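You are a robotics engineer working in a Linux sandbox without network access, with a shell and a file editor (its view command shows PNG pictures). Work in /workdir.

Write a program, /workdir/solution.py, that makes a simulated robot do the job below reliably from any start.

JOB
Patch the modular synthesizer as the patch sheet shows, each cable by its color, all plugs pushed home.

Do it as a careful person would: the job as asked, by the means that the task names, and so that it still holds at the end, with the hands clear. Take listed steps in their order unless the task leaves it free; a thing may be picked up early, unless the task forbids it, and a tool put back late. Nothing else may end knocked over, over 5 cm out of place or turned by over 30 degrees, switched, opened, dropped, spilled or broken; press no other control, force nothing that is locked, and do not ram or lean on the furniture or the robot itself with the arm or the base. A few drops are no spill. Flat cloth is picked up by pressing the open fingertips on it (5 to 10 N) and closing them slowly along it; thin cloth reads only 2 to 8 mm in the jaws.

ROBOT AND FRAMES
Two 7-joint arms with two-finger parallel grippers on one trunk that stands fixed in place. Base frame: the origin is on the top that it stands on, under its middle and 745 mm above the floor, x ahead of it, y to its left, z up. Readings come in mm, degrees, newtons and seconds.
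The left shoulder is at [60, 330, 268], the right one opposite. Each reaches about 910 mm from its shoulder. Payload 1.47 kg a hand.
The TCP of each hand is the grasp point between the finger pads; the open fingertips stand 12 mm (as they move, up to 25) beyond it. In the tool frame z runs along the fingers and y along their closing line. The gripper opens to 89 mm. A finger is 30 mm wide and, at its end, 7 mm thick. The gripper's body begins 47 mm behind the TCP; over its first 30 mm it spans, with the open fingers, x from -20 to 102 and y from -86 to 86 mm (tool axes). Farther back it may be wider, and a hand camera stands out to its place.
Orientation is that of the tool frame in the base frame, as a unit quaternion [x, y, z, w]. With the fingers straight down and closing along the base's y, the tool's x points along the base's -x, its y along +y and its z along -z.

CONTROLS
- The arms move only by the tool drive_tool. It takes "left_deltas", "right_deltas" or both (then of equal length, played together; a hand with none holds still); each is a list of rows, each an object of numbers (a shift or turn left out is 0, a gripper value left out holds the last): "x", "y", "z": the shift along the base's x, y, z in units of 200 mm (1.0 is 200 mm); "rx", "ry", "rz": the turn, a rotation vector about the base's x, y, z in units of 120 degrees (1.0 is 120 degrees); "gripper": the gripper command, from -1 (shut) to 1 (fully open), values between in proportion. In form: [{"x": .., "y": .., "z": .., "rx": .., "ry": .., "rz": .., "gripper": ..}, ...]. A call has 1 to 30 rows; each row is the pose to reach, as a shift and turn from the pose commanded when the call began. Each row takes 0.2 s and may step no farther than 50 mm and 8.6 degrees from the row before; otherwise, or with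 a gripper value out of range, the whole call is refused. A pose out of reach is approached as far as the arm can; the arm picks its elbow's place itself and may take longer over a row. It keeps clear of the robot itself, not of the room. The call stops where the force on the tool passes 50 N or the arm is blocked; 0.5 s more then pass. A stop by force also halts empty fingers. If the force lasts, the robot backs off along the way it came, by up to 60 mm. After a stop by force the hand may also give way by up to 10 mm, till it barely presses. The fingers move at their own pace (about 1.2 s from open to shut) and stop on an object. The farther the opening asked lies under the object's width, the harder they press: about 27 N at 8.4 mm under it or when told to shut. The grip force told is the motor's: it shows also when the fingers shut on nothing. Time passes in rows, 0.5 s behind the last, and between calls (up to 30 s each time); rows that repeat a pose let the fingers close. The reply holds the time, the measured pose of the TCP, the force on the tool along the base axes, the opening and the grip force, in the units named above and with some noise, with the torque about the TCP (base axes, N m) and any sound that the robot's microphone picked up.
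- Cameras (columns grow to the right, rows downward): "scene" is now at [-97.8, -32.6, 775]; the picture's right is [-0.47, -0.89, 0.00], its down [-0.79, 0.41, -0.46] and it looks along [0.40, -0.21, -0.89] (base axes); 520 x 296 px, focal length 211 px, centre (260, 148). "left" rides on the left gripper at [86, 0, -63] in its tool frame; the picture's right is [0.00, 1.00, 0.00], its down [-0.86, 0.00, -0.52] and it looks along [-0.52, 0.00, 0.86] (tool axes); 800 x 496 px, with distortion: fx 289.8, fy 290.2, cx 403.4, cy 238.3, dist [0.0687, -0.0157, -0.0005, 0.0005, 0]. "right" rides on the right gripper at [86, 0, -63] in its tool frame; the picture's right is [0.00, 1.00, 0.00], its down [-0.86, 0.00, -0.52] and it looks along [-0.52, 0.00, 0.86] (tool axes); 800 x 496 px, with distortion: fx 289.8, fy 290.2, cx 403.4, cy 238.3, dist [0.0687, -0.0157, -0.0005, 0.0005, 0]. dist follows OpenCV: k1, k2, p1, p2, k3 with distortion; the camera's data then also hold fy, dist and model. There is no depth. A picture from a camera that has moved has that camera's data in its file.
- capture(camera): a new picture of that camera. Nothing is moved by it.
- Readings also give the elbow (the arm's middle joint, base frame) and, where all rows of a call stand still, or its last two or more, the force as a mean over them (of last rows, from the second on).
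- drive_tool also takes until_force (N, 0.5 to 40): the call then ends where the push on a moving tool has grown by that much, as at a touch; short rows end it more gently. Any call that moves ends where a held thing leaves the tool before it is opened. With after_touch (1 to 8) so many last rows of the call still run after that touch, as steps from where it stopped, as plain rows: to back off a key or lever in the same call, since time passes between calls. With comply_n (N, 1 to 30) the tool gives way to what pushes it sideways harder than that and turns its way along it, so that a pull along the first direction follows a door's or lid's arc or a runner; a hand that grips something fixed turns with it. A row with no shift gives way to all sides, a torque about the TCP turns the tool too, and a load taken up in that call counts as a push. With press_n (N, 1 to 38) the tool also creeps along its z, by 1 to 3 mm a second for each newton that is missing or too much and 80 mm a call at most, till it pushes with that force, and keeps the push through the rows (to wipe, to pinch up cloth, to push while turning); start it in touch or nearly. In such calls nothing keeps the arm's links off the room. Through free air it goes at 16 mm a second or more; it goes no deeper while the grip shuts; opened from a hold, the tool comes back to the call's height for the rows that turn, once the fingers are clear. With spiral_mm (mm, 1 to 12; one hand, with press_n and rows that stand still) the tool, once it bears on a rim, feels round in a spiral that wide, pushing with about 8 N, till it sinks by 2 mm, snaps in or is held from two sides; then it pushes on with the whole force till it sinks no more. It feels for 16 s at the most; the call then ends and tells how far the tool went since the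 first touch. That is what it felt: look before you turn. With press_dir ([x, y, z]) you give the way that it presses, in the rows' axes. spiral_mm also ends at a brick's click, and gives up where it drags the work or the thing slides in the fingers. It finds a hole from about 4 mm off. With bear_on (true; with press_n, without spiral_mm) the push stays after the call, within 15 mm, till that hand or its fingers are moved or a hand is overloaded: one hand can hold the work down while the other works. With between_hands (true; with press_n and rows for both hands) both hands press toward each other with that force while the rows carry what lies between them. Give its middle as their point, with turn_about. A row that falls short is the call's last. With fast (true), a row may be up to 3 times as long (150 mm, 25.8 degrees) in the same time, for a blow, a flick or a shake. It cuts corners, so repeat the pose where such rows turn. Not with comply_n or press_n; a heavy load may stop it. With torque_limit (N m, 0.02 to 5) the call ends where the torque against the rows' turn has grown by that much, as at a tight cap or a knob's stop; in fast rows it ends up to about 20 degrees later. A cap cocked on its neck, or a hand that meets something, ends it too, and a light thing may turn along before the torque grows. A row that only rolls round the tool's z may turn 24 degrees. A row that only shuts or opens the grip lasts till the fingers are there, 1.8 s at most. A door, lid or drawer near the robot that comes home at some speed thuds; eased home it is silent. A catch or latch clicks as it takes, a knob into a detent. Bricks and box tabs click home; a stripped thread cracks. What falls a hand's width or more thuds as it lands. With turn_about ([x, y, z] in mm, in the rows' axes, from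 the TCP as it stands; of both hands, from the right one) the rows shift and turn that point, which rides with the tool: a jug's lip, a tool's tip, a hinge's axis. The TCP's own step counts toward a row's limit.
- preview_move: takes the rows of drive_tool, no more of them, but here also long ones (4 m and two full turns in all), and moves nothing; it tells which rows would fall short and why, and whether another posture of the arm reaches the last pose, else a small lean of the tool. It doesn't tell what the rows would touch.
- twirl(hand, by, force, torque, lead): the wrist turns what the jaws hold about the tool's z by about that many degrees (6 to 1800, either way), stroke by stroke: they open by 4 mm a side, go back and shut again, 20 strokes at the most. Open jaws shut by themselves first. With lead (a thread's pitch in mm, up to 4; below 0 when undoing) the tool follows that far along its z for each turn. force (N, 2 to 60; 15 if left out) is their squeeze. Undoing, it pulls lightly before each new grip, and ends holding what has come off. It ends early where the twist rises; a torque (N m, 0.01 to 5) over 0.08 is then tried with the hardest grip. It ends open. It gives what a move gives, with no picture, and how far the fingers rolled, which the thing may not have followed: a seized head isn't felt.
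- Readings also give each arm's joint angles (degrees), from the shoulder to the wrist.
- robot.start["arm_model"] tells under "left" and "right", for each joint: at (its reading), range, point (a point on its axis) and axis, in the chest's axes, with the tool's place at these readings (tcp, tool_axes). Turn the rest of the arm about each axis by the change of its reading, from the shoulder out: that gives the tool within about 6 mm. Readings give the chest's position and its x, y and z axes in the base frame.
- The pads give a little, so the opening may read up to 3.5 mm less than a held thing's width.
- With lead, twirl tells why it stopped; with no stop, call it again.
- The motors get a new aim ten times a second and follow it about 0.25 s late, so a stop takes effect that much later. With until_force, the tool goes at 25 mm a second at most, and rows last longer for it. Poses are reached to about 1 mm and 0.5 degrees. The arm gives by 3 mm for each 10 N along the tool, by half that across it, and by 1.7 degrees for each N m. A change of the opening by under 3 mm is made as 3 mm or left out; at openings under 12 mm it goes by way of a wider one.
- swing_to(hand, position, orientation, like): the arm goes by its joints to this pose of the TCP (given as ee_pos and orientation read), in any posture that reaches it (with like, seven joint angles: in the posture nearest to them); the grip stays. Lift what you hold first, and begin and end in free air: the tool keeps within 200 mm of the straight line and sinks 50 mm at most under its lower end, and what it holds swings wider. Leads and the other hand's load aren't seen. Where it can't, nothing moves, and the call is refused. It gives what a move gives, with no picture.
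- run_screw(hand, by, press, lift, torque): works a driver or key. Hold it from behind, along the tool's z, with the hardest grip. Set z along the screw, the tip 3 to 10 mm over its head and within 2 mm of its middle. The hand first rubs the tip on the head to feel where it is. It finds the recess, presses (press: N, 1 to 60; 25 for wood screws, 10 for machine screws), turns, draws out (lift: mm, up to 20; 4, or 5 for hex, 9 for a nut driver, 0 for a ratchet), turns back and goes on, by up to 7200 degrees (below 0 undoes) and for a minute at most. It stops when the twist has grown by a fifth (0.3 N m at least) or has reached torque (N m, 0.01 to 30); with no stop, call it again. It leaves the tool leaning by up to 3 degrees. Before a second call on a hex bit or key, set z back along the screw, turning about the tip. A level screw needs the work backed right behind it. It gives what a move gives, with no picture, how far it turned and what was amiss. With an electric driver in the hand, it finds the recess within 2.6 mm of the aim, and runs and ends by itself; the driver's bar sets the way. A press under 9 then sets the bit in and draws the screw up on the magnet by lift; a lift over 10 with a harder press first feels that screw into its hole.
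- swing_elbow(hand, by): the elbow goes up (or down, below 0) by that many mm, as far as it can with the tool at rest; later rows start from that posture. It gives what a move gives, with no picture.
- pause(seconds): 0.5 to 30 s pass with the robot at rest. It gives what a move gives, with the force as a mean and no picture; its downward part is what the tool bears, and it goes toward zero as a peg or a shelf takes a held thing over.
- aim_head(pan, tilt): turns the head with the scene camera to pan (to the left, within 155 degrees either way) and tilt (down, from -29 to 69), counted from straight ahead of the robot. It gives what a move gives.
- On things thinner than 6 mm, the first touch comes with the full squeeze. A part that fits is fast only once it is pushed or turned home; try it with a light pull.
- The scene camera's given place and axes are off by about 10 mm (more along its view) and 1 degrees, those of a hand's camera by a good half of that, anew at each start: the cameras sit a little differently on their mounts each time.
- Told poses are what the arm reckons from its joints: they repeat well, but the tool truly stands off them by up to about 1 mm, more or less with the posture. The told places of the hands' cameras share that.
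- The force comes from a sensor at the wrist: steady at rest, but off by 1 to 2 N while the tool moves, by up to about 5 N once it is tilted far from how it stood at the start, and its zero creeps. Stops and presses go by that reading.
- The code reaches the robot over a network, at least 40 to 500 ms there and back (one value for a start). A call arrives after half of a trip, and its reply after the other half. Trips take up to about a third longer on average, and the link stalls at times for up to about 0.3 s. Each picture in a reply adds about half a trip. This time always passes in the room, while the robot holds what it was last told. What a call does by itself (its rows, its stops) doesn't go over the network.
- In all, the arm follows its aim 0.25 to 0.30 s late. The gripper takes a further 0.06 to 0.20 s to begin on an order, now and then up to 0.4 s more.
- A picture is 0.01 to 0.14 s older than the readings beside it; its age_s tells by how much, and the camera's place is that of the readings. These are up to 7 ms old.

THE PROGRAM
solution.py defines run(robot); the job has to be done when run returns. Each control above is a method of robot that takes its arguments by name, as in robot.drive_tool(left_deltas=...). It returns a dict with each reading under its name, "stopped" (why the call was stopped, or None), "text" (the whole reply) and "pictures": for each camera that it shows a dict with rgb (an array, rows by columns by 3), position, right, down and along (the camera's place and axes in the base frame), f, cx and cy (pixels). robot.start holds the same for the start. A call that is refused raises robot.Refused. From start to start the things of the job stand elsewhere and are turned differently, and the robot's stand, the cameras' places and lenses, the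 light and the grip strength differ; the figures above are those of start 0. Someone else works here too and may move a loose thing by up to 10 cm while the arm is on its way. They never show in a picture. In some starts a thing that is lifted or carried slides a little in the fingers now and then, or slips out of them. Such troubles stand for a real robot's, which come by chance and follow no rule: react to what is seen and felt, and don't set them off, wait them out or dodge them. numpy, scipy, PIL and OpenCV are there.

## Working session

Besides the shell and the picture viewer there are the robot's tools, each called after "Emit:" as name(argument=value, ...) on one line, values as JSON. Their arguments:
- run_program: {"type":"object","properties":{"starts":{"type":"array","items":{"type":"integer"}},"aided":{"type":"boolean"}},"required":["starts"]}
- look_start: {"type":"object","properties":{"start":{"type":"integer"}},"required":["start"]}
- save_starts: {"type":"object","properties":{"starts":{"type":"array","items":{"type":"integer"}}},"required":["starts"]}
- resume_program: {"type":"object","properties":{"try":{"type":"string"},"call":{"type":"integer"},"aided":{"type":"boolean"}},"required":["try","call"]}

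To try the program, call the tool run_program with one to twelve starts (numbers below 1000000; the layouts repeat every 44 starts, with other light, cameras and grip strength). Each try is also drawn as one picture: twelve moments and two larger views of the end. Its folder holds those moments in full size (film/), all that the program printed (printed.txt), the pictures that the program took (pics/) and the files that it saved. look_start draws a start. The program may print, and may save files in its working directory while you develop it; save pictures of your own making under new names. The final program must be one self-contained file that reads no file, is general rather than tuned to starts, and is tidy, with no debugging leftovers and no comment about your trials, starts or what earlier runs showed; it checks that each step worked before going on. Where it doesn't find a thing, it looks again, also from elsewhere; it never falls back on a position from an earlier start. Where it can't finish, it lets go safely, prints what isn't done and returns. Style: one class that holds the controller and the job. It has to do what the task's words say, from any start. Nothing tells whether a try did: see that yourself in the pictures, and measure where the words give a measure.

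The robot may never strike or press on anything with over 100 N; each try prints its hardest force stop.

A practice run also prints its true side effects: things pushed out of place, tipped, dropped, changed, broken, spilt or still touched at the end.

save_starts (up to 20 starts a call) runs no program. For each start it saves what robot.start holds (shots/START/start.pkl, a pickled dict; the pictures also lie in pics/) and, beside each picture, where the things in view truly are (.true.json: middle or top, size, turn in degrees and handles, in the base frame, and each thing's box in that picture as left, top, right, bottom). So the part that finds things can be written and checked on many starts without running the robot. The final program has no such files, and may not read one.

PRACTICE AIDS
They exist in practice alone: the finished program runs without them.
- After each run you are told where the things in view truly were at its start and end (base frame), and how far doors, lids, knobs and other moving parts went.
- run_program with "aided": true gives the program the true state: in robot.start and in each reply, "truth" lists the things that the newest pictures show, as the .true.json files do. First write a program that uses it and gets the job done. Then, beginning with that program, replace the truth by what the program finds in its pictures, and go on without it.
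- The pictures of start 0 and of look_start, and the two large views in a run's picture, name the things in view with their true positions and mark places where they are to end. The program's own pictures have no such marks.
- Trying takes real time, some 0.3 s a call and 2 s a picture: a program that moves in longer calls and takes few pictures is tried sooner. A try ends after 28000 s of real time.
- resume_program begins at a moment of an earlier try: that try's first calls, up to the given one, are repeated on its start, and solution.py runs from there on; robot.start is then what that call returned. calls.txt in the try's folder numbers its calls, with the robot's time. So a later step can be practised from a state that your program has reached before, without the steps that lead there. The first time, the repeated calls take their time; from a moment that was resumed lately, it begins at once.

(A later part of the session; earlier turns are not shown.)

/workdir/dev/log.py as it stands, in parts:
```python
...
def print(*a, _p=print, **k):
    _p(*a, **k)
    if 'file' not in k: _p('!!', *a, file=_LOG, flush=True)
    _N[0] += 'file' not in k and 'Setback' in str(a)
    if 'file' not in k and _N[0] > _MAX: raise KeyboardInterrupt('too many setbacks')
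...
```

```bash
cd /workdir; sed -n 520,1000p dev/core.py
```

```text
            start = self.pose(hand)
            stopped = self.drive(self.rows(leg, hand), hand, **options)["stopped"]
            reached = self.reading[hand + "_ee_pos"]
            passed = [start, *leg] if stopped else leg[-1:]
            self.yaw[hand] = min(passed, key=lambda pose: np.linalg.norm(pose[:3] - reached))[3]
            miss = abs(self.pose(hand) - leg[-1]).max()
            if stopped or miss > (tolerance if leg[-1] is poses[-1] else 6):
                raise RuntimeError(f"the {hand} hand didn't get there ({stopped or 'out of reach'})")

    def feel(self, goal, force, stride=2.0):
        """Go toward the pose till something is touched; tell whether it was."""
        rows = self.rows(self.path([goal], stride, 7.5))
        return bool(self.drive(rows[:30], until_force=force)["stopped"])

    def nudge(self, shift):
        return self.drive(self.rows([self.pose() + [*shift, 0, 0, 0]]))

    def grip(self, opening, hand="right"):
        self.drive([{"gripper": 2 * opening / FULL_OPENING - 1}], hand)

    def reachable(self, *goals):
        reply = self.robot.preview_move(right_deltas=self.rows(self.path(goals, 400, 60)))
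        return "fall short" not in reply["text"]

    def wound(self, pose):
        """The pose with its yaw in the wrist's range; None if the arm can hardly take it."""
        wrist = pose[:3] - WRIST_BACK * tool_axes(pose)[:, 2] - self.shoulder
        twist = wrap(pose[3] - bearing(wrist))
        folded = np.hypot(np.hypot(*wrist[:2]) - WRIST_ASIDE, wrist[2]) < WRIST_NEAREST
        if folded or abs(twist) > 172:
            return None
        return make_pose(pose[:3], bearing(wrist) + twist, pose[4])

    def route(self, goal):
        """Poses that lead up, over the synthesizer with the hand upright, and down to the goal."""
        here = self.pose()
        above_here, above_goal = (make_pose([*pose[:2], max(pose[2], TRAVEL_Z)], *pose[3:5])
                                  for pose in (here, goal))
        if abs(goal[3] - here[3]) < 50 and abs(goal[4] - here[4]) < 50:
            return [above_here, above_goal, goal]
        upright = []
        for pose, share in ((here, 0.3), (goal, 0.7)):
            x, y = here[:2] + share * (goal[:2] - here[:2])
            upright.append(make_pose([max(x, self.shoulder[0] + 205), y, max(goal[2], 230)], pose[3], 0))
        return [above_here, *upright, above_goal, goal]

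    def travel(self, goal, **options):
        self.move(*self.route(goal), **options)

    def raise_elbow(self):
        with suppress(self.robot.Refused):
            self.reading = self.robot.swing_elbow(hand="right", by=300)

    def unwind(self):
        """Bring the arm back to its plain posture, if it can, once the upper arm has turned far round.

        That is done high up and with the upper arm upright, where the hand strays least.
        """
        if abs(self.reading["right_joint angles"][2]) < 80:
            return
        pose = self.pose()
        heading = bearing(pose[:3] - self.shoulder)
        above, out = (make_pose([*point[:2], SWING_Z], pose[3], 0)
                      for point in (pose, self.shoulder + UPRIGHT_REACH * turn(heading)[:, 0]))
        self.move(above, out, tolerance=30)
        self.raise_elbow()
        joints = self.reading["right_joint angles"]
        if abs(joints[1]) < 25:
            with suppress(self.robot.Refused):
                self.reading = self.robot.swing_to(
                    hand="right", position=self.reading["right_ee_pos"],
                    orientation=self.reading["right_orientation"],
                    like=[heading, 0, 0, joints[3], 0, joints[5], heading - pose[3]])
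        self.move(above, pose, tolerance=15)

    # ---- the cameras

    def look(self, hand="right"):
        picture = self.robot.capture(camera=hand)["pictures"][hand]
        axes = np.column_stack([picture["right"], picture["down"], picture["along"]])
        view = SimpleNamespace(
            rgb=picture["rgb"].astype(np.float32), white=self.white[hand], stains={},
            told=(np.array(picture["position"], float), Rotation.from_matrix(axes).as_matrix()),
            focal=np.array([picture["f"], picture.get("fy", picture["f"])]),
            centre=np.array([picture["cx"], picture["cy"]]), dist=picture.get("dist", np.zeros(5)))
        self.place_camera(view, self.mount[hand])
        view.hidden = self.finger_mask(view, hand)
        return view

    @staticmethod
    def place_camera(view, mount):
        place, axes = view.told
        view.place = place + axes @ mount[:3]
        view.axes = axes @ Rotation.from_rotvec(mount[3:], degrees=True).as_matrix()

    def finger_mask(self, view, hand):
        pose, opening = self.pose(hand), self.reading[hand + "_opening"]
        inner, end = opening / 2 + 0.5, PAD_END + 1 - 12 * (opening / FULL_OPENING) ** 2
        outline = np.array([(x, inner + aside, z) for x in (-PAD_HALF_WIDTH, PAD_HALF_WIDTH)
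                            for aside, z in ((0, end), (10, end), (0, -45), (55, -45))])
        mask = np.zeros(view.rgb.shape[:2], np.uint8)
        for side in (1, -1):
            corners = project(view, pose[:3] + (outline * [1, side, 1]) @ tool_axes(pose).T)
            cv2.fillConvexPoly(mask, cv2.convexHull(np.round(corners).astype(np.int32)), 1)
        return mask > 0

    # ---- finding things

    def read_sheet(self):
        """Read the patch from the sheet's diagram, till two views of it agree."""
        self.move(make_pose([*self.pose("left")[:2], 380], -180, 0), hand="left")
        readings = []
        for x, y, tilt in ((300, -130, 25), (320, -220, 25), (330, -40, 25), (270, -200, 15),
                           (260, 20, 15), (350, -150, 32)):
            self.move(make_pose([x, y, 380], -180, tilt), hand="left", tolerance=40)
            patch = self.read_diagram(self.look("left"))
            if patch and patch in readings:
                self.patch = patch
                break
            readings.append(patch)
        self.move(make_pose([330, 400, 400], -100, 0), hand="left", tolerance=40)
        if not self.patch:
            raise RuntimeError("the patch sheet can't be read")

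    def read_diagram(self, view):
        layouts = []
        for yaw in range(-24, 25, 6):
            frame = plane(SHEET_AREA, yaw, SHEET_LEAN - 90)
            marks = find_dots(view, frame, lattice(140, 460, 1.0))
            layouts.append(match_layout(view, frame, marks, 0.3, 400))
        if not any(layouts):
            return None
        layout = max(filter(None, layouts), key=lambda layout: layout.score)
        view.white = colour_cast(view, layout)
        spots = [layout.found.get(k, layout.gain * jack + layout.shift) for k, jack in enumerate(JACKS)]
        discs = on_plane(layout.frame, np.array(spots)[:, None] + lattice(3, 3, 1.5).ravel())
        dots = sample(view, np.where(view.hidden[..., None], np.nan, balanced(view)), discs).mean(1)
        patch = {}
        for jack, (hue, saturation, _) in enumerate(cv2.cvtColor(dots[None], cv2.COLOR_RGB2HSV)[0]):
            if saturation > 0.3:
                patch.setdefault(max(COLOURS, key=lambda colour: hue_margin(hue, colour)), []).append(jack)
        if not np.isfinite(dots).all() or any(len(jacks) != 2 for jacks in patch.values()):
            return None
        middle = view.place + (on_plane(layout.frame, layout.shift) - view.place) / abs(layout.gain)
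        self.sheet = plane(middle, layout.frame.yaw)
        return patch

    def sight_panel(self, view):
        """The panel's layout in the view; once known, it is sought less than two modules away."""
        frame, within = (self.panel, 112) if self.panel else (plane(PANEL_AREA), 400)
        return match_layout(view, frame, find_rings(view, frame, lattice(190, 210 + within / 2, 0.5)),
                            0.15, within)

    def calibrate(self):
        """Find the panel and, from its jacks seen from three sides, how the camera sits."""
        self.panel = None
        for x, y, yaw in ((275, -400, -90), (300, -300, 0), (280, -520, -90), (300, -150, 0)):
            self.travel(make_pose([x, y, 230], yaw, 0))
            view = self.look()
            layout = self.sight_panel(view)
            if layout and len(layout.found) >= 8:
                break
        else:
            raise RuntimeError("the synthesizer isn't found")
        self.panel = plane(on_plane(layout.frame, layout.shift), np.angle(layout.gain, True))
        self.white["right"] = view.white = colour_cast(view, layout)
        sightings = [(view, layout)]
        for spot, z, yaw, tilt in ((25 - 60j, 135, -85, 0), (20, 130, 0, 30), (40, 150, 0, 5),
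                                   (25 + 60j, 135, 85, 0)):
            point = [max(on_plane(self.panel, spot)[0], 285), on_plane(self.panel, spot)[1], z]
            self.move(make_pose(point, yaw, tilt), tolerance=20)
            view = self.look()
            sightings.append((view, self.sight_panel(view)))
        sightings = [(view, list(layout.found),
                      project(view, on_plane(layout.frame, list(layout.found.values()))))
                     for view, layout in sightings if layout and len(layout.found) >= 6]

        def misfit(guess):
            errors = [guess[4:7] / 7, guess[7:] / 0.6, [(guess[2] - PANEL_Z) / 0.4]]
            for view, jacks, pixels in sightings:
                self.place_camera(view, guess[4:])
                seen = project(view, on_plane(plane(guess[:3], guess[3]), JACKS[jacks]))
                errors.append((seen - pixels).ravel() / 0.5)
            return np.concatenate(errors)

        fit = least_squares(misfit, [*self.panel.origin, self.panel.yaw, *np.zeros(6)], loss="soft_l1")
        if len(sightings) < 3 or np.median(abs(fit.fun)) > 2.5:
            raise RuntimeError("the views of the synthesizer disagree")
        self.panel, self.mount["right"] = plane(fit.x[:3], fit.x[3]), fit.x[4:]

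    def track_panel(self, view):
        """Follow the synthesizer, should it have been moved; tell whether it was."""
        layout = self.sight_panel(view)
        if not layout or len(layout.found) < 5 or layout.score < 11:
            return False
        marks = on_plane(layout.frame, list(layout.found.values()))
        moved = np.median(abs(in_plane(self.panel, marks) - JACKS[list(layout.found)])) > 4
        if moved:
            self.panel = plane(on_plane(self.panel, layout.shift),
                               self.panel.yaw + np.angle(layout.gain, True))
        return moved

    def review(self, views, colour, jack):
        """End the step if the views show the plug to have come out of the jack, or to have stayed in it."""
        frame = plane(on_plane(self.panel, JACKS[jack]), self.panel.yaw)
        barrel = frame.origin + np.arange(10, 26, 2)[None, :, None] * UP
        shares = np.array([sample(view, stain(view, colour), barrel).mean() for view in views])
        shares = shares[np.isfinite(shares)]
        if len(shares) < 2:
            return
        if jack in self.plugged and shares.max() < 0.15:
            if any((abs(find_rings(view, frame, lattice(14, 14, 0.5))) < 3).any() for view in views):
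                self.note_empty(jack)
                raise RuntimeError(f"the {colour} plug has come out of {JACK_NAMES[jack]}")
        elif jack not in self.plugged and shares.min() > 0.5:
            plug = self.fit_standing(views, colour, jack)
            if plug.views >= 2 and plug.quality > 0.75:
                self.plugged[jack] = colour
                raise RuntimeError(f"a {colour} plug has stayed in {JACK_NAMES[jack]}")

    def fit_standing(self, views, colour, jack):
        return fit_plug(views, colour, on_plane(self.panel, JACKS[jack], 2.0), -UP, [5, 2, 0.3, 1, 1],
                        upward=self.panel.axes[:, 0])

    def note_empty(self, jack):
        del self.plugged[jack]
        self.snapped.discard(jack)
        self.home.discard(jack)

    def vantage(self, aside, z, out=0.0):
        x, y, _ = on_plane(self.panel, 40 + 1j * aside)
        return make_pose([max(x, 280) + out, y, z], 0, 0)

    def look_from(self, poses):
        """Views from the poses, beginning at the nearer end, with the fingers out of the way."""
        if abs(poses[-1][1] - self.pose()[1]) < abs(poses[0][1] - self.pose()[1]):
            poses = poses[::-1]
        views = []
        for pose in poses:
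            self.travel(pose, tolerance=15)
            if self.reading["right_opening"] < FULL_OPENING - 10:
                self.grip(FULL_OPENING)
            self.unwind()
            views.append(self.look())
        self.track_panel(min(views, key=lambda view: abs(view.place[1] - self.panel.origin[1])))
        for colour, jacks in self.patch.items():
            for jack in jacks:
                self.review(views, colour, jack)
        return views

    def overview(self):
        """Look over the whole board and note roughly where along it each colour lies."""
        views = self.look_from([self.vantage(aside, 270) for aside in (-250, 0, 270)])
        spots = lattice(130, 520, 3.0) + 30
        points = on_plane(plane([*self.panel.origin[:2], 25], self.panel.yaw), spots)
        for colour in self.patch:
            thin = [cv2.morphologyEx(np.nan_to_num(sample(view, stain(view, colour), points)),
                                     cv2.MORPH_TOPHAT, np.ones((7, 7))) > 0.5 for view in views]
            along = np.convolve(np.sum(thin, (0, 1)), np.hanning(41), "same")
            self.last_seen[colour] = spots[0, along.argmax()].imag
        return views

    def find_plugs(self, colour, search):
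        """Yield the colour's loose plugs, place by place, first where it was last seen."""
        first = self.last_seen[colour]
        others = sorted(range(-330, 421, 150), key=lambda aside: abs(aside - first))
        for aside in [first] + others[:search]:
            aside = np.clip(aside, -370, 370)
            middle = self.vantage(aside, 200, -35 if abs(aside) > 200 else 45)
            views = self.look_from([self.vantage(aside - 65, 185), middle, self.vantage(aside + 65, 185)])
            yield self.pick_out(views, colour)

    def pick_out(self, views, colour):
        """The loose plugs of the colour that the views show; best first."""
        def in_line(middle, other):
            return any(np.linalg.norm(np.cross(unit(other - view.place), middle - other)) < 7
                       for view in views)

        taken = [on_plane(self.panel, JACKS[jack], height) for jack, other in self.plugged.items()
                 for height in (8, 18, 28) if other == colour]
        fits, tried = [], []
        for front, axis in plug_guesses(views, colour, self.pose()[:3]):
            if len(tried) < 10 and all(np.linalg.norm(front - other) > 8 for other in tried):
                tried.append(front)
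                plug = fit_plug(views, colour, front, axis, [10, 10, 15, 20, 25])
                fits.append(plug)
                if plug.quality > 0.6:
                    fits.append(fit_plug(views, colour, *reversed_ends(plug), [10, 10, 15, 20, 25]))
        plugs = []
        for plug in sorted(fits, key=lambda plug: -plug.quality - 0.05 * plug.views):
            middle = barrel_middle(plug)
            known = any(in_line(middle, other) or np.linalg.norm(middle - other) < 12 for other in taken)
            if plug.views >= 2 and plug.quality > 0.75 and not known:
                plugs.append(settle(views, plug))
                taken += [plug.front - back * plug.axis for back in (4, 13, 22, 31)]
        return plugs[:2]

    def cables_at_foot(self):
        """Per colour, the points of its cable in front of the right arm's foot, by four of five views."""
        x, y, _ = self.shoulder
        views = self.look_from([make_pose([x + 180, y + 60 * np.sign(yaw), 220], yaw, 0)
                                for yaw in range(-90, 91, 45)])
        spots = lattice(80, 150, 2.0).ravel()
        points = np.array([on_plane(plane([x + 110, y, z]), spots) for z in range(20, 170, 2)])
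        in_air = points[..., 2] > self.ground(points, 6, [])
        return {colour: points[in_air & (sum(sample(view, stain(view, colour), points) > 0.3
                                             for view in views) >= 4)] for colour in self.patch}

    # ---- planning

    def ground(self, points, margin, standing):
        """The height of what is under the points, grown by the margin, with plugs in those jacks."""
        spots = in_plane(self.panel, points)
        x, y = spots.real, abs(spots.imag)
        case = (x > CASE_FRONT - margin) & (x < CASE_BACK + margin) & (y < CASE_SIDE + margin)
        height = np.where(case, np.where(y > PANEL_SIDE - margin, CHEEK_Z, PANEL_Z), BOARD_Z)
        height[abs(spots[..., None] - KNOBS).min(-1) < 11 + margin] = KNOB_Z + 2
        for jack in standing:
            gap = abs(spots - JACKS[jack]) - margin
            height[gap < RADIUS] = PANEL_Z + UNSEATED + BARREL
            height[gap < 3] = PANEL_Z + UNSEATED + BARREL + BOOT + 4
        height[np.hypot(points[..., 0] - 20, points[..., 1]) < 85 + margin] = np.inf
        spots = in_plane(self.sheet, points)
        slope = self.sheet.origin[2] + (spots.real + 25) / np.tan(np.radians(SHEET_LEAN))
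        return np.maximum(height, np.where(abs(spots.imag) < 240, np.minimum(slope, 290), 0))

    def is_clear(self, pose, margin, floor, standing):
        """Whether the hand fits there; its fingertips may touch what lies below the floor."""
        points = pose[:3] + self.shell @ tool_axes(pose).T
        ground = self.ground(points, margin, standing)
        return ((points[:, 2] > ground) | (ground < floor)).all()

    def grasp_pose(self, plug, grasp, also=()):
        """The pose in which the pads reach round the plug; None if the hand can't get there."""
        plug = swung(plug, grasp.skew)
        tilt = grasp.lean - 90 + pitch(plug)
        across = turn(bearing(plug.axis), pitch(plug))[:, 2]
        point = plug.front - grasp.back * plug.axis + (pad_reach(90 - grasp.lean) - 8) * across
        point[2] = max(point[2], underside(plug) + pad_reach(tilt))
        pose = self.wound(make_pose(point, bearing(plug.axis) + 180 * grasp.flip,
                                    -tilt if grasp.flip else tilt))
        if pose is None or tilt < -64:
            return None
        floor = max(underside(plug), BOARD_Z) + grasp.spare
        return pose if self.is_clear(pose, 3, floor, [*self.plugged, *also]) else None

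    def choose(self, plugs, grasps):
        """A plug and a grasp for it that the arm can make and that hasn't failed twice."""
        def misses(plug):
            return sum(np.linalg.norm(plug.front - front) < 12 for front in self.missed)

        for allowed in (0, 1):
            for grasp in grasps:
                for plug in plugs:
                    pose = self.grasp_pose(plug, grasp) if misses(plug) == allowed else None
                    if pose is not None and self.reachable(*self.route(pose)):
                        return plug, grasp
        return None

    def lying(self, station):
        """The plug as it comes to lie at the station: the cable draws it round toward the jack."""
        shift, way = drawn_round(station.way, np.sign(station.span), station.floor)
        middle = np.array([*on_plane(self.panel, station.tip + shift)[:2], station.floor + RADIUS])
        axis = -turn(self.panel.yaw + np.angle(way, True))[:, 0]
        return SimpleNamespace(front=middle + BARREL / 2 * axis, axis=axis)

    def stations(self, views, colour, jacks):
        """Places for the cable's loose plug while the other is in one of the jacks; best first.

        The plug's tip is set down at a spot, and the cable is laid from there in a U that
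        starts out in the given way and spans the distance to the jack.
        """
        def room_at(free, shift, way):
            room = np.minimum(cv2.distanceTransform(free.astype(np.uint8), cv2.DIST_L2, 5), 99) * step
            places = (shift + np.array([-22, 0, 22, 45]) * way) / step
            return np.min([np.roll(room, (-round(place.real), -round(place.imag)), (0, 1))
                           for place in places], 0)[::3, ::2].ravel()

        step = 3.0
        spots = lattice(150, 450, step) + 30
        tips = spots[::3, ::2].ravel()
        on_board = ((spots.real > BOARD_FRONT) & (spots.real < BOARD_BACK)
                    & (spots.imag > BOARD_RIGHT) & (spots.imag < BOARD_LEFT))
        colours = [vividness(view, colour) for view in views]
        options = []
        for floor in (BOARD_Z, PANEL_Z):
            points = on_plane(plane([*self.panel.origin[:2], floor + 2], self.panel.yaw), spots)
            level = (self.ground(points, 0, [*self.plugged, *jacks]) == floor) & on_board
            clutter = np.fmin.reduce([sample(view, image, points) for view, image in zip(views, colours)])
            for way, side in product((1 + 0j, -1 + 0j), (1, -1)):
                to_edge = room_at(level, *drawn_round(way, side, floor))
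                to_clutter = room_at(~(level & (clutter > 0.5)), *drawn_round(way, side, floor))
                for jack in jacks:
                    reach = (JACKS[jack] - tips) / way
                    cost = (2 * np.maximum(26 - to_edge, 0) + 2.5 * np.maximum(50 - to_clutter, 0)
                            + 0.6 * np.maximum(abs(side * reach.imag - 145) - 20, 0)
                            + 0.4 * np.maximum(abs(reach.real - 45) - 35, 0) + 30 * (way.real < 0)
                            + sum(0.7 * np.maximum(30 - abs(tips - poor), 0) for poor in self.poor_stations))
                    good = (to_edge > 12) & (abs(side * reach.imag - 170) < 70)
                    options += [SimpleNamespace(tip=tips[k], way=way, span=reach[k].imag, floor=floor,
                                                jack=jack, cost=cost[k]) for k in np.flatnonzero(good)]
        return sorted(options, key=lambda station: station.cost)

    def laying_poses(self, station, offset):
        """The hand's way while it lays the cable, whose lower tip hangs at that offset."""
        touch = station.floor - offset[2]
        legs = ((0, HANG_Z), (0, touch + 25), (0, touch), (140, touch - 155),
                (140 + 1j * (station.span - 45 * np.sign(station.span)), max(station.floor + 145, TRAVEL_Z)))
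        return [make_pose([*(on_plane(self.panel, station.tip + leg * station.way) - offset)[:2], z],
                          self.panel.yaw, 0) for leg, z in legs]

    def plan_station(self, views, colour, jacks):
        """The best station at which the plug can be taken even if it comes to lie a little off."""
        def risk(station):
            poses = self.laying_poses(station, np.array([-50, 0, -370]))
            if not all(self.is_clear(pose, 10, 0, self.plugged) for pose in poses):
                return np.inf
            plug = self.lying(station)
            strays = [swung(plug, yaw) for yaw in (0, 0, 12, -12, 24, -24)]
            strays += [SimpleNamespace(front=plug.front + [x, y, 0], axis=plug.axis)
                       for x, y in ((12, 0), (-12, 0), (0, 14), (0, -14), (0, 26), (0, -26))]
            ranks = [next((rank for rank, grasp in enumerate(PATCHING_GRASPS)
                           if self.grasp_pose(stray, grasp, [station.jack]) is not None), 30)
                     for stray in strays]
            return 0.7 * sum(ranks)

        best, tried = SimpleNamespace(tip=None, cost=300), []
        for station in self.stations(views, colour, jacks):
            if station.cost > best.cost or len(tried) > 150:
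                break
            if all(abs(station.tip - other.tip) > 10 or station.jack != other.jack for other in tried):
                tried.append(station)
                station.cost += risk(station)
                best = min(best, station, key=lambda option: option.cost)
        return best

    def bringing(self, point, pose):
        """The pose shifted so that a point between the pads, not the TCP, comes to its place.

        The middle between the pads is taken to be where the camera has shown the held pins.
        """
        shift = tool_axes(pose) @ (point + np.array([0, np.median(self.off_centre or 0), 0]))
        return pose - [*shift, 0, 0, 0]

    def upright_pose(self, point, yaw):
        """The pose that holds the plug upright with its barrel's front at the point."""
        tilt = np.degrees(np.arctan2(self.held.axis[0], self.held.axis[2]))
        return self.bringing(self.held.front, make_pose(point, yaw, tilt))

    def clear_pose(self, jack, pose_at, lead=0.0):
        """Of the poses for working at the jack, given by their yaw, one clear of the other plugs.

        The hand comes in from its camera's side over the lead. After a balk it comes another way.
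        """
        others = set(self.plugged) - {jack}
        clear = []
        for margin, yaw in product((5, 2, -2), self.panel.yaw + np.array([0, 15, -15, 30, -30, 45, -45])):
            pose = pose_at(yaw)
            if yaw not in clear and self.wound(pose) is not None and all(
                    self.is_clear(drawn_back(pose, way), margin, PANEL_Z + 1, others)
                    for way in {0, lead / 2, lead}):
                clear.append(yaw)
        return pose_at(clear[self.balks[jack] % len(clear)] if clear else self.panel.yaw)

    # ---- handling

    def take(self, plug, grasp):
        """Look at the plug from close by, lower the fingertips round it and shut them."""
        self.missed.append(plug.front)
        self.rests.pop(plug.colour, None)
        self.grip(PLUG_OPENING + 13)
        self.travel(raised(self.grasp_pose(plug, grasp), 35))
        view = self.look()
        seen, reversal = (fit_plug([view], plug.colour, *ends, [6, 6, 0.03, 10, 0.1])
                          for ends in ((plug.front, plug.axis), reversed_ends(plug)))
        if seen.quality < max(0.6, reversal.quality):
            raise RuntimeError(f"the {plug.colour} plug isn't as it seemed")
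        if self.grasp_pose(seen, grasp) is None and np.linalg.norm(seen.front - plug.front) < 2:
            seen = plug
        pose = self.grasp_pose(seen, grasp)
        if pose is None:
```

```bash
cd /workdir; sed -n 1000,1540p dev/core.py
```

```text
        if pose is None:
            raise RuntimeError(f"the {plug.colour} plug has moved out of reach")
        seen = swung(seen, grasp.skew)
        self.grip(PLUG_OPENING + abs(grasp.skew) / 3)
        self.move(raised(pose, 22), raised(pose, 11))
        if self.feel(raised(pose, -4), 3.0, stride=1.5):
            surplus = self.pose()[2] - pad_reach(pose[4]) - underside(seen)
            if self.pose()[2] - pose[2] > grasp.spare + 0.5:
                raise RuntimeError(f"something lies beside the {plug.colour} plug")
            if abs(surplus) < 2.5:
                seen.front[2] += surplus
            self.nudge(0.7 * UP)
        self.grip(0)
        self.note_held(plug.colour, seen.front, seen.axis)
        self.move(raised(self.pose(), 30), stride=10)
        self.check_hold()
        self.missed.pop()

    def note_held(self, colour, front, axis):
        """Note the plug that the fingers have just shut on, in the tool frame."""
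        pose = self.pose()
        front, axis = (np.array([front - pose[:3], axis]) @ tool_axes(pose)) * [1, 0, 1]
        self.held = SimpleNamespace(colour=colour, front=front, axis=unit(axis), as_taken=(front, unit(axis)))
        self.check_hold()

    def check_hold(self):
        if not 8 < self.reading["right_opening"] < 11.5:
            raise RuntimeError(f"the {self.held.colour} plug isn't in the fingers")

    def see_held(self, views, after_miss):
        """Note how the views, of which the last is the hand's present one, show the plug to be held.

        A lean counts only if the plug, once turned by it, agrees with the views.
        """
        def seen(front, axis):
            for _ in range(2):
                ahead, aside, lean = see_pin(views, pose[:3] + axes @ front, axes @ axis, self.off_centre)
                front = front + ahead * axis
            return front, aside, lean

        held, pose = self.held, self.pose()
        axes = tool_axes(pose)
        front, aside, lean = seen(*held.as_taken)
        held.front, held.axis = front, held.as_taken[1]
        if lean is not None and abs(lean) > 4.5:
            axis = turn(0, lean) @ held.axis
            front, _, lean = seen(front + 19 * (axis - held.axis), axis)
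            if lean is not None and abs(lean) < 6:
                held.front, held.axis = front, axis
        unsure = lean is None or abs(lean) >= 6
        if (after_miss and unsure) or not 0 < held.axis[0] < np.sin(np.radians(56)):
            raise RuntimeError(f"the {held.colour} plug may have turned in the fingers")
        self.off_centre.append(aside)

    def hanging_tip(self):
        """Where the tip of the cable's other plug hangs, from the TCP of the upright hand."""
        axes = tool_axes(make_pose([0, 0, 0], self.panel.yaw, 0))
        leaving = -axes @ self.held.axis
        drop = CABLE + PIN + BARREL + BOOT - 10 - 0.32 * np.degrees(np.arcsin(leaving[2]))
        side = -np.sign(self.held.axis[0]) * axes[:, 0]
        return axes @ boot_end(self.held) + 30 * side - drop * UP

    def lay_out(self, other_end, station):
        """Lift the cable till it hangs free and lay its other plug down at the station."""
        here = self.pose()
        top = make_pose([max(other_end[0], 230), other_end[1], HANG_Z], here[3], 0)
        self.move(make_pose([*here[:2], TRAVEL_Z], *here[3:5]), top, tolerance=40, until_force=7)
        self.raise_elbow()
        self.check_hold()
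        over, near, *poses = self.laying_poses(station, self.hanging_tip())
        self.move(over, stride=25, tolerance=40)
        self.check_hold()
        self.note_laid(station)
        self.move(near, stride=12, tolerance=15)
        self.move(*poses, stride=14, tolerance=15)
        self.rests[self.held.colour] = poses[-1]
        self.check_hold()

    def note_laid(self, station):
        self.last_seen[self.held.colour] = in_plane(self.panel, self.lying(station).front).imag
        self.poor_stations.append(station.tip)

    def carry(self, jack, other_jack):
        """Bring the cable's second plug to its jack, leaving the slack away from the other jacks."""
        here = self.pose()
        ends = JACKS[[jack, other_jack]]
        between = 1j * ends.imag.mean()
        in_front = ends.real.min() < 0
        near = on_plane(self.panel, ends[1])[:2]
        pull = (near - here[:2]) * max(1 - 190 / np.linalg.norm(near - here[:2]), 0)
        x, y, _ = on_plane(self.panel, between + (0 if in_front else 80))
        turning = [max(x, self.shoulder[0] + 205), y, 250]
        self.move(make_pose([*here[:2], max(here[2], 125)], *here[3:5]),
                  make_pose([*(here[:2] + pull), TRAVEL_Z], *here[3:5]),
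                  make_pose(turning, here[3], 0), until_force=7, tolerance=15)
        if in_front:
            slack = ((between - 70, 215, 30), (1j * ends[0].imag - 70, 165, 30))
        else:
            slack = ((between + 130, 190, 10), (ends[0] + 85, 165, 18))
        poses = [make_pose([*on_plane(self.panel, spot)[:2], z], self.panel.yaw, tilt)
                 for spot, z, tilt in slack]
        self.move(make_pose(turning, self.panel.yaw, 0), *poses, stride=20, tolerance=15)
        self.check_hold()

    def let_go(self):
        self.grip(PLUG_OPENING)
        self.held = None
        pose = self.pose()
        self.move(pose + [*(-25 * tool_axes(pose)[:, 2] + 30 * UP), 0, 0, 0], stride=15, tolerance=10)

    def put_down(self):
        """Lower the held plug till it or the fingers touch something, and let go of it."""
        for _ in range(4):
            pose = self.pose()
            if self.feel(raised(pose, max(-150, pad_reach(pose[4]) - pose[2])), 3.0, stride=5):
                self.nudge(UP)
                break
        self.let_go()

    def aim(self, view, jack):
        """Where the view shows the jack to be, going by its empty neighbours too.

        Work on the plugs may make the synthesizer slide a little, which is followed here.
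        """
        frame = plane(on_plane(self.panel, JACKS[jack]), self.panel.yaw)
        marks = find_rings(view, frame, lattice(62, 112, 0.25)) + JACKS[jack]
        offsets = [(abs(spot - JACKS[jack]), mark - spot) for k, spot in enumerate(JACKS) for mark in marks
                   if abs(mark - spot) < 6 and k not in self.plugged]
        if not offsets:
            return frame.origin
        weights = [1 / (distance + 8) ** 2 for distance, _ in offsets]
        offset = np.average([offset for _, offset in offsets], weights=weights)
        if abs(offset) > 1.3:
            self.panel = plane(on_plane(self.panel, offset), self.panel.yaw)
        return on_plane(frame, offset)

    def cover(self, views, point):
        """The spots round the jack on which all views show a cable."""
        spots = lattice(14, 14, 1.0)
        points = on_plane(plane(point, self.panel.yaw), spots, 2.0)
        shown = np.fmin.reduce([sample(view, vividness(view), points) for view in views])
        return spots[(shown > 0.5) & (abs(spots) < 14)]

    def rake(self, jack, point, yaw, spots):
        """Sweep a cable that lies on the spots away from the jack with the pin, each time another way."""
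        def pose_at(spot):
            return self.upright_pose(on_plane(frame, spot, PIN + 1), yaw)

        def has_room(spots):
            return ((self.ground(on_plane(frame, spots), 6, self.plugged) <= PANEL_Z).all()
                    and all(self.is_clear(pose_at(spot), 1, PANEL_Z + 1, self.plugged) for spot in spots))

        frame = plane(point, self.panel.yaw)
        way = np.sqrt(-np.sum((spots - spots.mean()) ** 2) + 1e-6)
        way *= (np.sign((spots.mean() / way).real) or 1) / abs(way) * (-1) ** (self.rakes[jack] // 2)
        swerves = np.exp(1j * np.radians([0, 25, -25, 50, -50, 70, -70, 90, -90]) * (-1) ** self.rakes[jack])
        self.rakes[jack] += 1
        bend = 11 * way
        ends = [bend + length * way * swerve for length in (36, 24, 12) for swerve in swerves]
        end = next((end for end in ends if has_room(np.linspace(bend, end, 7)[1:])), 14 * way)
        start = pose_at(spots.mean() - 9 * way)
        self.move(raised(start, 15), raised(start, 5), stride=10)
        self.feel(raised(start, -4), 2.5, stride=1.5)
        lift = self.pose()[2] + 1.2 - start[2]
        self.nudge(1.2 * UP)
        if not self.feel(raised(pose_at(bend), lift), 3.0):
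            self.feel(raised(pose_at(end), lift), 3.0)
        self.move(raised(self.pose(), 22), stride=10)

    def sight_jack(self, jack, after_miss):
        """Bring the held plug over the jack and clear that; give the pose that would seat the plug."""
        def over(point):
            return self.clear_pose(jack, lambda yaw: self.upright_pose(point + UNSEATED * UP, yaw))[3]

        for sweep in range(5):
            point = on_plane(self.panel, JACKS[jack])
            yaw = over(point)
            aside = np.copysign(20, self.pose()[1] - point[1]) * turn(yaw)[:, 1]
            views = []
            for share, height, tilt in ((1, 55, 18), (0.5, 45, 12), (-0.4, 34, 24), (0, 24, 30)):
                pose = self.upright_pose(point + (PIN + height) * UP + share * aside, yaw)
                self.move(make_pose(pose[:3], yaw, tilt), stride=15, tolerance=8)
                views.append(self.look())
            self.check_hold()
            if self.track_panel(views[0]):
                self.move(raised(self.pose(), 40))
                continue
            self.see_held(views, after_miss)
            point = self.aim(views[-1], jack)
            spots = self.cover(views, point)
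            if (abs(spots) < 5.5).sum() <= 6 or sweep == 4:
                return self.upright_pose(point, over(point))
            self.rake(jack, point, over(point), spots)
        raise RuntimeError("the synthesizer doesn't stay in place")

    def set_pin(self, jack, seated, offset):
        """Lower the pin that far off the jack and feel round for it; tell whether it is in.

        A pin that is in resists being moved sideways even when it no longer presses down.
        """
        def depth():
            return seated[2] + PIN - self.pose()[2]

        seated = drawn_back(seated, offset)
        self.move(raised(seated, PIN + 10), raised(seated, PIN + 4), stride=10)
        unloaded = self.force()[2]
        if not self.feel(raised(seated, -4), 5.0, stride=1.2):
            return False
        if -2.5 < depth() < 4.5:
            self.drive([{}] * 3, press_n=7, press_dir=[0, 0, -1], spiral_mm=3.5)
        if not 4.5 <= depth() < PIN + 4:
            return False
        self.nudge(0.3 * max(self.force()[2] - unloaded, 0) * UP)
        aside = turn(seated[3])[:, 1]
        forces = []
        for shift in (2, -4, 2):
            self.nudge(shift * aside)
            forces.append(self.force() @ aside)
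        return forces[1] - forces[0] > 4.3

    def plug_in(self, jack):
        """Set the held plug's pin into the jack, as far as it goes with a light push.

        The camera sees least well how far the tip is from it, so the search goes that way.
        """
        for misses, offset in enumerate((0, -3, 3, 0)):
            is_in = self.set_pin(jack, self.sight_jack(jack, misses > 0), offset)
            self.check_hold()
            if is_in:
                self.plugged[jack] = self.held.colour
                self.grip(PLUG_OPENING)
                self.held = None
                return
            self.move(raised(self.pose(), 25), stride=10)
        self.balks[jack] += 1
        raise RuntimeError(f"the pin doesn't find {JACK_NAMES[jack]}")

    def pinch(self, jack, height):
        """Shut the fingertips, at that height, on the plug in the jack; give their opening."""
        def pose_at(yaw):
            return self.bringing([0, 0, PAD_END], make_pose(point, yaw, 28))

        point = on_plane(self.panel, JACKS[jack], height)
        lead = 0 if np.linalg.norm(pose_at(self.pose()[3])[:3] - self.pose()[:3]) < 45 else 22
        pose = self.clear_pose(jack, pose_at, lead)
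        self.balks[jack] += 1
        if lead:
            self.grip(PLUG_OPENING + 5)
            self.travel(raised(drawn_back(pose, lead), 45))
            self.move(drawn_back(pose, lead), stride=10, until_force=6)
        self.move(pose, stride=6, until_force=6)
        self.balks[jack] -= 1
        self.grip(0)
        if self.reading["right_opening"] < 2:
            self.note_empty(jack)
            self.vain_pushes[jack] += 1
            raise RuntimeError(f"there is no plug in {JACK_NAMES[jack]}")
        return self.reading["right_opening"]

    def push_home(self, jack):
        """Shut the fingers on the plug's boot and push till it has snapped in and goes no farther.

        The arm gives way sideways under the push, which would jam the pin, so it is steered back.
        """
        boot = BARREL + 5 + (0 if jack in self.snapped else UNSEATED)
        unloaded = self.force()
        if self.pinch(jack, boot) > 8.6:
            self.grip(PLUG_OPENING)
            self.pinch(jack, boot + 5)
        self.vain_pushes[jack] += 1
        start, sliding, enough = self.pose(), 0.0, FIRM_PUSH
        middle = start[:2].copy()
        for _ in range(22):
            was_loose = jack not in self.snapped
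            middle += 0.12 * (self.force() - unloaded)[:2]
            stopped = self.nudge([*(0.8 * (middle - self.pose()[:2])), -2.0])["stopped"]
            sliding = max(sliding, self.force()[2])
            if was_loose and jack in self.snapped:
                enough = min(sliding + 10, FIRM_PUSH)
            if self.force()[2] > enough or stopped or self.pose()[2] < start[2] - 22:
                break
        self.nudge(self.force()[2] * (0.25 * UP + 0.1 * turn(start[3])[:, 0]))
        self.let_go()
        # A cable at the barrel's foot can mislead the eye either way, so the snap counts too.
        if jack in self.snapped:
            is_home = self.is_seated(jack, 3.5 if self.vain_pushes[jack] > 1 else 1.2)
        else:
            is_home = self.fresh_starts[jack] > 2 and self.is_seated(jack, 1.2)
        if not is_home:
            raise RuntimeError(f"the plug in {JACK_NAMES[jack]} isn't home")
        self.home.add(jack)
        self.vain_pushes[jack] = 0

    def is_seated(self, jack, allowed):
        """See from the side whether the barrel is that near to the panel; if it is hidden, go by ear."""
        gaps = []
        for aside in (0, 28, -28):
            spot = JACKS[jack] + 25 + 1j * aside
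            self.travel(make_pose(on_plane(self.panel, spot, 95), self.panel.yaw, 35))
            view = self.look()
            point = self.aim(view, jack)
            plug = self.fit_standing([view], self.plugged[jack], jack)
            if plug.quality > 0.75:
                gaps.append(plug.front[2] - point[2])
                if gaps[-1] < allowed:
                    return True
        if gaps and min(gaps) > 4:
            self.snapped.discard(jack)
        return not gaps and jack in self.snapped

    def spin(self, jack, *angles):
        """Turn the hand about the jack, through these angles from its present yaw."""
        pose = self.pose()
        self.move(*(pose + [0, 0, 0, angle, 0, 0] for angle in angles), tolerance=25, until_force=12,
                  turn_about=(on_plane(self.panel, JACKS[jack]) - pose[:3]).tolist())

    def twist(self, jack, stroke, count):
        """Turn the plug in the jack, stroke by stroke, to swing its cable out from under the barrel."""
        self.pinch(jack, 18)
        self.spin(jack, stroke / 2)
        for _ in range(count):
            self.grip(PLUG_OPENING - 3)
            self.spin(jack, -stroke)
            self.grip(0)
            self.spin(jack, stroke)
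        self.feel(raised(self.pose(), -8), 12.0, stride=1.0)
        self.grip(PLUG_OPENING)

    def draw_out(self, jack):
        """Ease the plug out of the jack, turning it to and fro: a hard pull would lift the synthesizer."""
        self.pinch(jack, 16)
        start, unloaded = self.pose(), self.force()[2]
        for _ in range(24):
            if unloaded - self.force()[2] > LIGHT_PULL:
                self.spin(jack, 12, -12, 0)
            elif self.pose()[2] < start[2] + PIN:
                self.nudge(1.5 * UP)
            else:
                break
        else:
            raise RuntimeError(f"the plug in {JACK_NAMES[jack]} doesn't come out")
        height = self.pose()[2] - start[2] + (0 if jack in self.snapped else UNSEATED)
        self.note_held(self.plugged[jack], on_plane(self.panel, JACKS[jack], height), -UP)
        self.move(raised(self.pose(), 16), stride=4, tolerance=8, until_force=7)
        self.check_hold()
        self.note_empty(jack)

    def lift_over(self, colour, cables):
        """Swing the cable's loop over its plugs like a skipping rope, as far as it goes without a pull."""
        def fits(pose):
            x, y, z = ((strands - pose[:3]) @ tool_axes(pose)).T
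            under_fingers = (abs(x) < PAD_HALF_WIDTH + 2) & (abs(abs(y) - 19) < 7) & (z < PAD_END + 2)
            return (np.linalg.norm((pose[:3] - self.shoulder)[:2]) > NEAREST_REACH
                    and under_fingers.sum() < 8 and self.wound(pose) is not None
                    and self.is_clear(pose, 4, 0, self.plugged) and self.reachable(*self.route(pose)))

        strands = np.concatenate(list(cables.values()))
        one, other = on_plane(self.panel, JACKS[sorted(self.patch[colour])], BARREL + BOOT)
        back = unit(np.cross(one - other, UP))
        back *= np.sign(back[0])
        options = [(point, self.bringing([0, 0, 14], make_pose(point, yaw, 30)))
                   for point in sorted(cables[colour][::5], key=lambda point: point @ back)
                   if all(np.linalg.norm(point - missed) > 12 for missed in self.missed)
                   for yaw in (0, 20, -20, 40, -40, 60, -60)]
        point, pose = next(((point, pose) for point, pose in options if fits(pose)), (None, None))
        if pose is None:
            raise RuntimeError(f"the {colour} cable can't be taken")
        self.missed.append(point)
        self.grip(PLUG_OPENING + 11)
        self.travel(pose - [*(55 * tool_axes(pose)[:, 2]), 0, 0, 0])
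        self.move(pose, stride=6, tolerance=8, until_force=5)
        self.grip(0)
        if self.reading["right_opening"] < 1.5:
            raise RuntimeError(f"the {colour} cable isn't in the fingers")
        inward = np.array([back, UP]).T @ (np.array([back, UP]) @ (one - point))
        swing = [inward + 0.8 * np.linalg.norm(inward) * (np.sin(angle) * UP - np.cos(angle) * back)
                 for angle in np.radians([45, 90, 120, 145])]
        with suppress(RuntimeError):
            self.move(*(pose + [*shift, 0, 0, 0] for shift in swing), stride=4, until_force=2.5)
        self.let_go()

    # ---- the job

    def find_station(self, colour, jacks):
        station = self.plan_station(self.overview(), colour, jacks)
        if station.tip is None:
            raise RuntimeError(f"there is no room for the {colour} cable")
        return station

    def first_end(self, colour):
        """Take either plug, lay the other one out, and set the first into its jack."""
        station = self.find_station(colour, self.patch[colour])
        for plugs in self.find_plugs(colour, 6):
            choice = self.choose(plugs, PATCHING_GRASPS) or self.choose(plugs, CARRYING_GRASPS)
            if choice:
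                break
        else:
            raise RuntimeError(f"no {colour} plug can be taken")
        plug, grasp = choice
        self.take(plug, grasp)
        self.lay_out(next((other.front for other in plugs if other is not plug), plug.front), station)
        if grasp in PATCHING_GRASPS:
            self.plug_in(station.jack)
            self.let_go()
        else:
            self.put_down()

    def second_end(self, colour, jack, first_jack):
        """Patch the cable's loose plug; if it lies badly, lay it out anew."""
        plugs = next(filter(None, self.find_plugs(colour, 2)), [])
        if choice := self.choose(plugs, PATCHING_GRASPS):
            self.take(*choice)
            self.poor_stations = []
            self.rests[colour] = self.pose()
            self.carry(jack, first_jack)
            self.plug_in(jack)
            self.push_home(jack)
        elif not self.move_aside(colour, plugs, first_jack):
            station = self.find_station(colour, self.patch[colour])
            self.draw_out(first_jack)
            self.lay_out(plugs[0].front if plugs else self.pose()[:3], station)
            self.plug_in(station.jack)
            self.let_go()

    def move_aside(self, colour, plugs, jack):
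        """Carry the loose plug of a cable that is in the jack to a station; tell whether it went."""
        station = self.find_station(colour, [jack])
        goals = {grasp: self.grasp_pose(self.lying(station), grasp) for grasp in CARRYING_GRASPS}
        choice = self.choose(plugs, [grasp for grasp, goal in goals.items() if goal is not None])
        if choice:
            self.take(*choice)
            self.note_laid(station)
            self.travel(raised(goals[choice[1]], 25), until_force=7)
            self.put_down()
        return bool(choice)

    def start_afresh(self, jack):
        """Set a plug that won't go home in anew, and turn it, each time farther and the other way."""
        self.vain_pushes[jack] = 0
        self.fresh_starts[jack] += 1
        self.draw_out(jack)
        self.plug_in(jack)
        self.twist(jack, 50 if self.fresh_starts[jack] % 2 else -50, 2 * self.fresh_starts[jack])
        self.push_home(jack)

    def advance(self, colour):
        """Take the next step with the cable."""
        first, second = sorted(self.patch[colour],
                               key=lambda jack: (jack not in self.plugged, jack not in self.home))
        if first not in self.plugged:
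            self.first_end(colour)
        elif second not in self.plugged:
            self.second_end(colour, second, first)
        elif self.vain_pushes[second] < 2:
            self.push_home(second)
        else:
            self.start_afresh(second)

    def free_foot(self):
        """Lift away what hangs against the right arm's foot. That calls for a new look at the plugs."""
        def hangs_there(points):
            return (np.linalg.norm((points - self.shoulder)[:, :2], axis=1) < FOOT_RADIUS + 10).sum() > 10

        lifted = None
        for _ in range(4):
            cables = self.cables_at_foot()
            stray = next((colour for colour, points in cables.items() if hangs_there(points)), None)
            if stray is None:
                break
            self.attempt(self.lift_over, stray, cables)
            lifted = stray
        if lifted:
            raise RuntimeError(f"the {lifted} cable hung against the arm")

    def inspect(self, allowed):
        """Look at every plug once more, since work on the other cables may have lifted it."""
        for jack in sorted(self.home, key=lambda jack: JACKS[jack].imag):
            if not self.is_seated(jack, allowed):
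                self.home.discard(jack)

    def attempt(self, step, *arguments):
        """Take the step; if it goes wrong, say so and free the hand. Tell whether it went well."""
        try:
            step(*arguments)
            return True
        except (RuntimeError, ValueError, self.robot.Refused) as trouble:
            print(f"Setback: {trouble}.")
        for remedy in (self.release, self.rise):
            try:
                remedy()
            except (RuntimeError, self.robot.Refused) as trouble:
                print(f"Setback: {trouble}.")
        return False

    def release(self):
        """Lay a held plug down, if it can be done where that cable's loose end last had room."""
        held, self.held = self.held, None
        if held is not None and 3 < self.reading["right_opening"] < 11.5:
            if held.colour in self.rests:
                with suppress(RuntimeError):
                    self.travel(self.rests.pop(held.colour), until_force=7, tolerance=15)
            self.put_down()
        self.grip(PLUG_OPENING)

    def rise(self):
        """Lift the hand clear; where the robot's own body is in the way, move out from that."""
        for _ in range(4):
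            pose = self.pose()
            with suppress(RuntimeError):
                return self.move(make_pose([*pose[:2], max(pose[2], TRAVEL_Z)], *pose[3:5]), tolerance=15)
            pose = self.pose()
            self.feel(pose + [*(15 * unit(pose[:2] - self.shoulder[:2])), 0, 0, 0, 0], 7.0, stride=5)
        raise RuntimeError("the right hand can't rise")

    def is_done(self, colour):
        return self.home.issuperset(self.patch[colour])

    def run(self):
        if not all(any(self.attempt(step) for _ in range(3)) for step in (self.read_sheet, self.calibrate)):
            print("Not done: no cable is patched.")
            return
        # From the panel's middle outward, and a front jack before plugs stand behind it.
        order = sorted(self.patch, key=lambda colour: min(abs(jack.imag) + jack.real / 2
                                                          for jack in JACKS[self.patch[colour]]))
        for allowed in (2.0, 2.0, 3.5):
            for colour, _ in product(order, range(10)):
                if not self.is_done(colour):
                    self.attempt(self.advance, colour)
            checks = [self.attempt(self.inspect, allowed), self.attempt(self.free_foot),
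                      self.attempt(self.overview)]
            if all(checks) and all(map(self.is_done, order)):
                print("All cables are patched and pushed home.")
                return
        print("Not done: the patch hasn't passed its last check.")
        for colour in order:
            for jack in set(self.patch[colour]) - self.home:
                print(f"Not done: the {colour} cable isn't home in {JACK_NAMES[jack]}.")


def run(robot):
    Patcher(robot).run()
```

```bash
cd /workdir; cp dev/core.py dev/core_v16.py; cp dev/core.py solution.py; python3 -c "import solution; print('ok')"; python3 -m pyflakes solution.py 2>&1 | head
```

```text
ok
python3.13: No module named pyflakes
```

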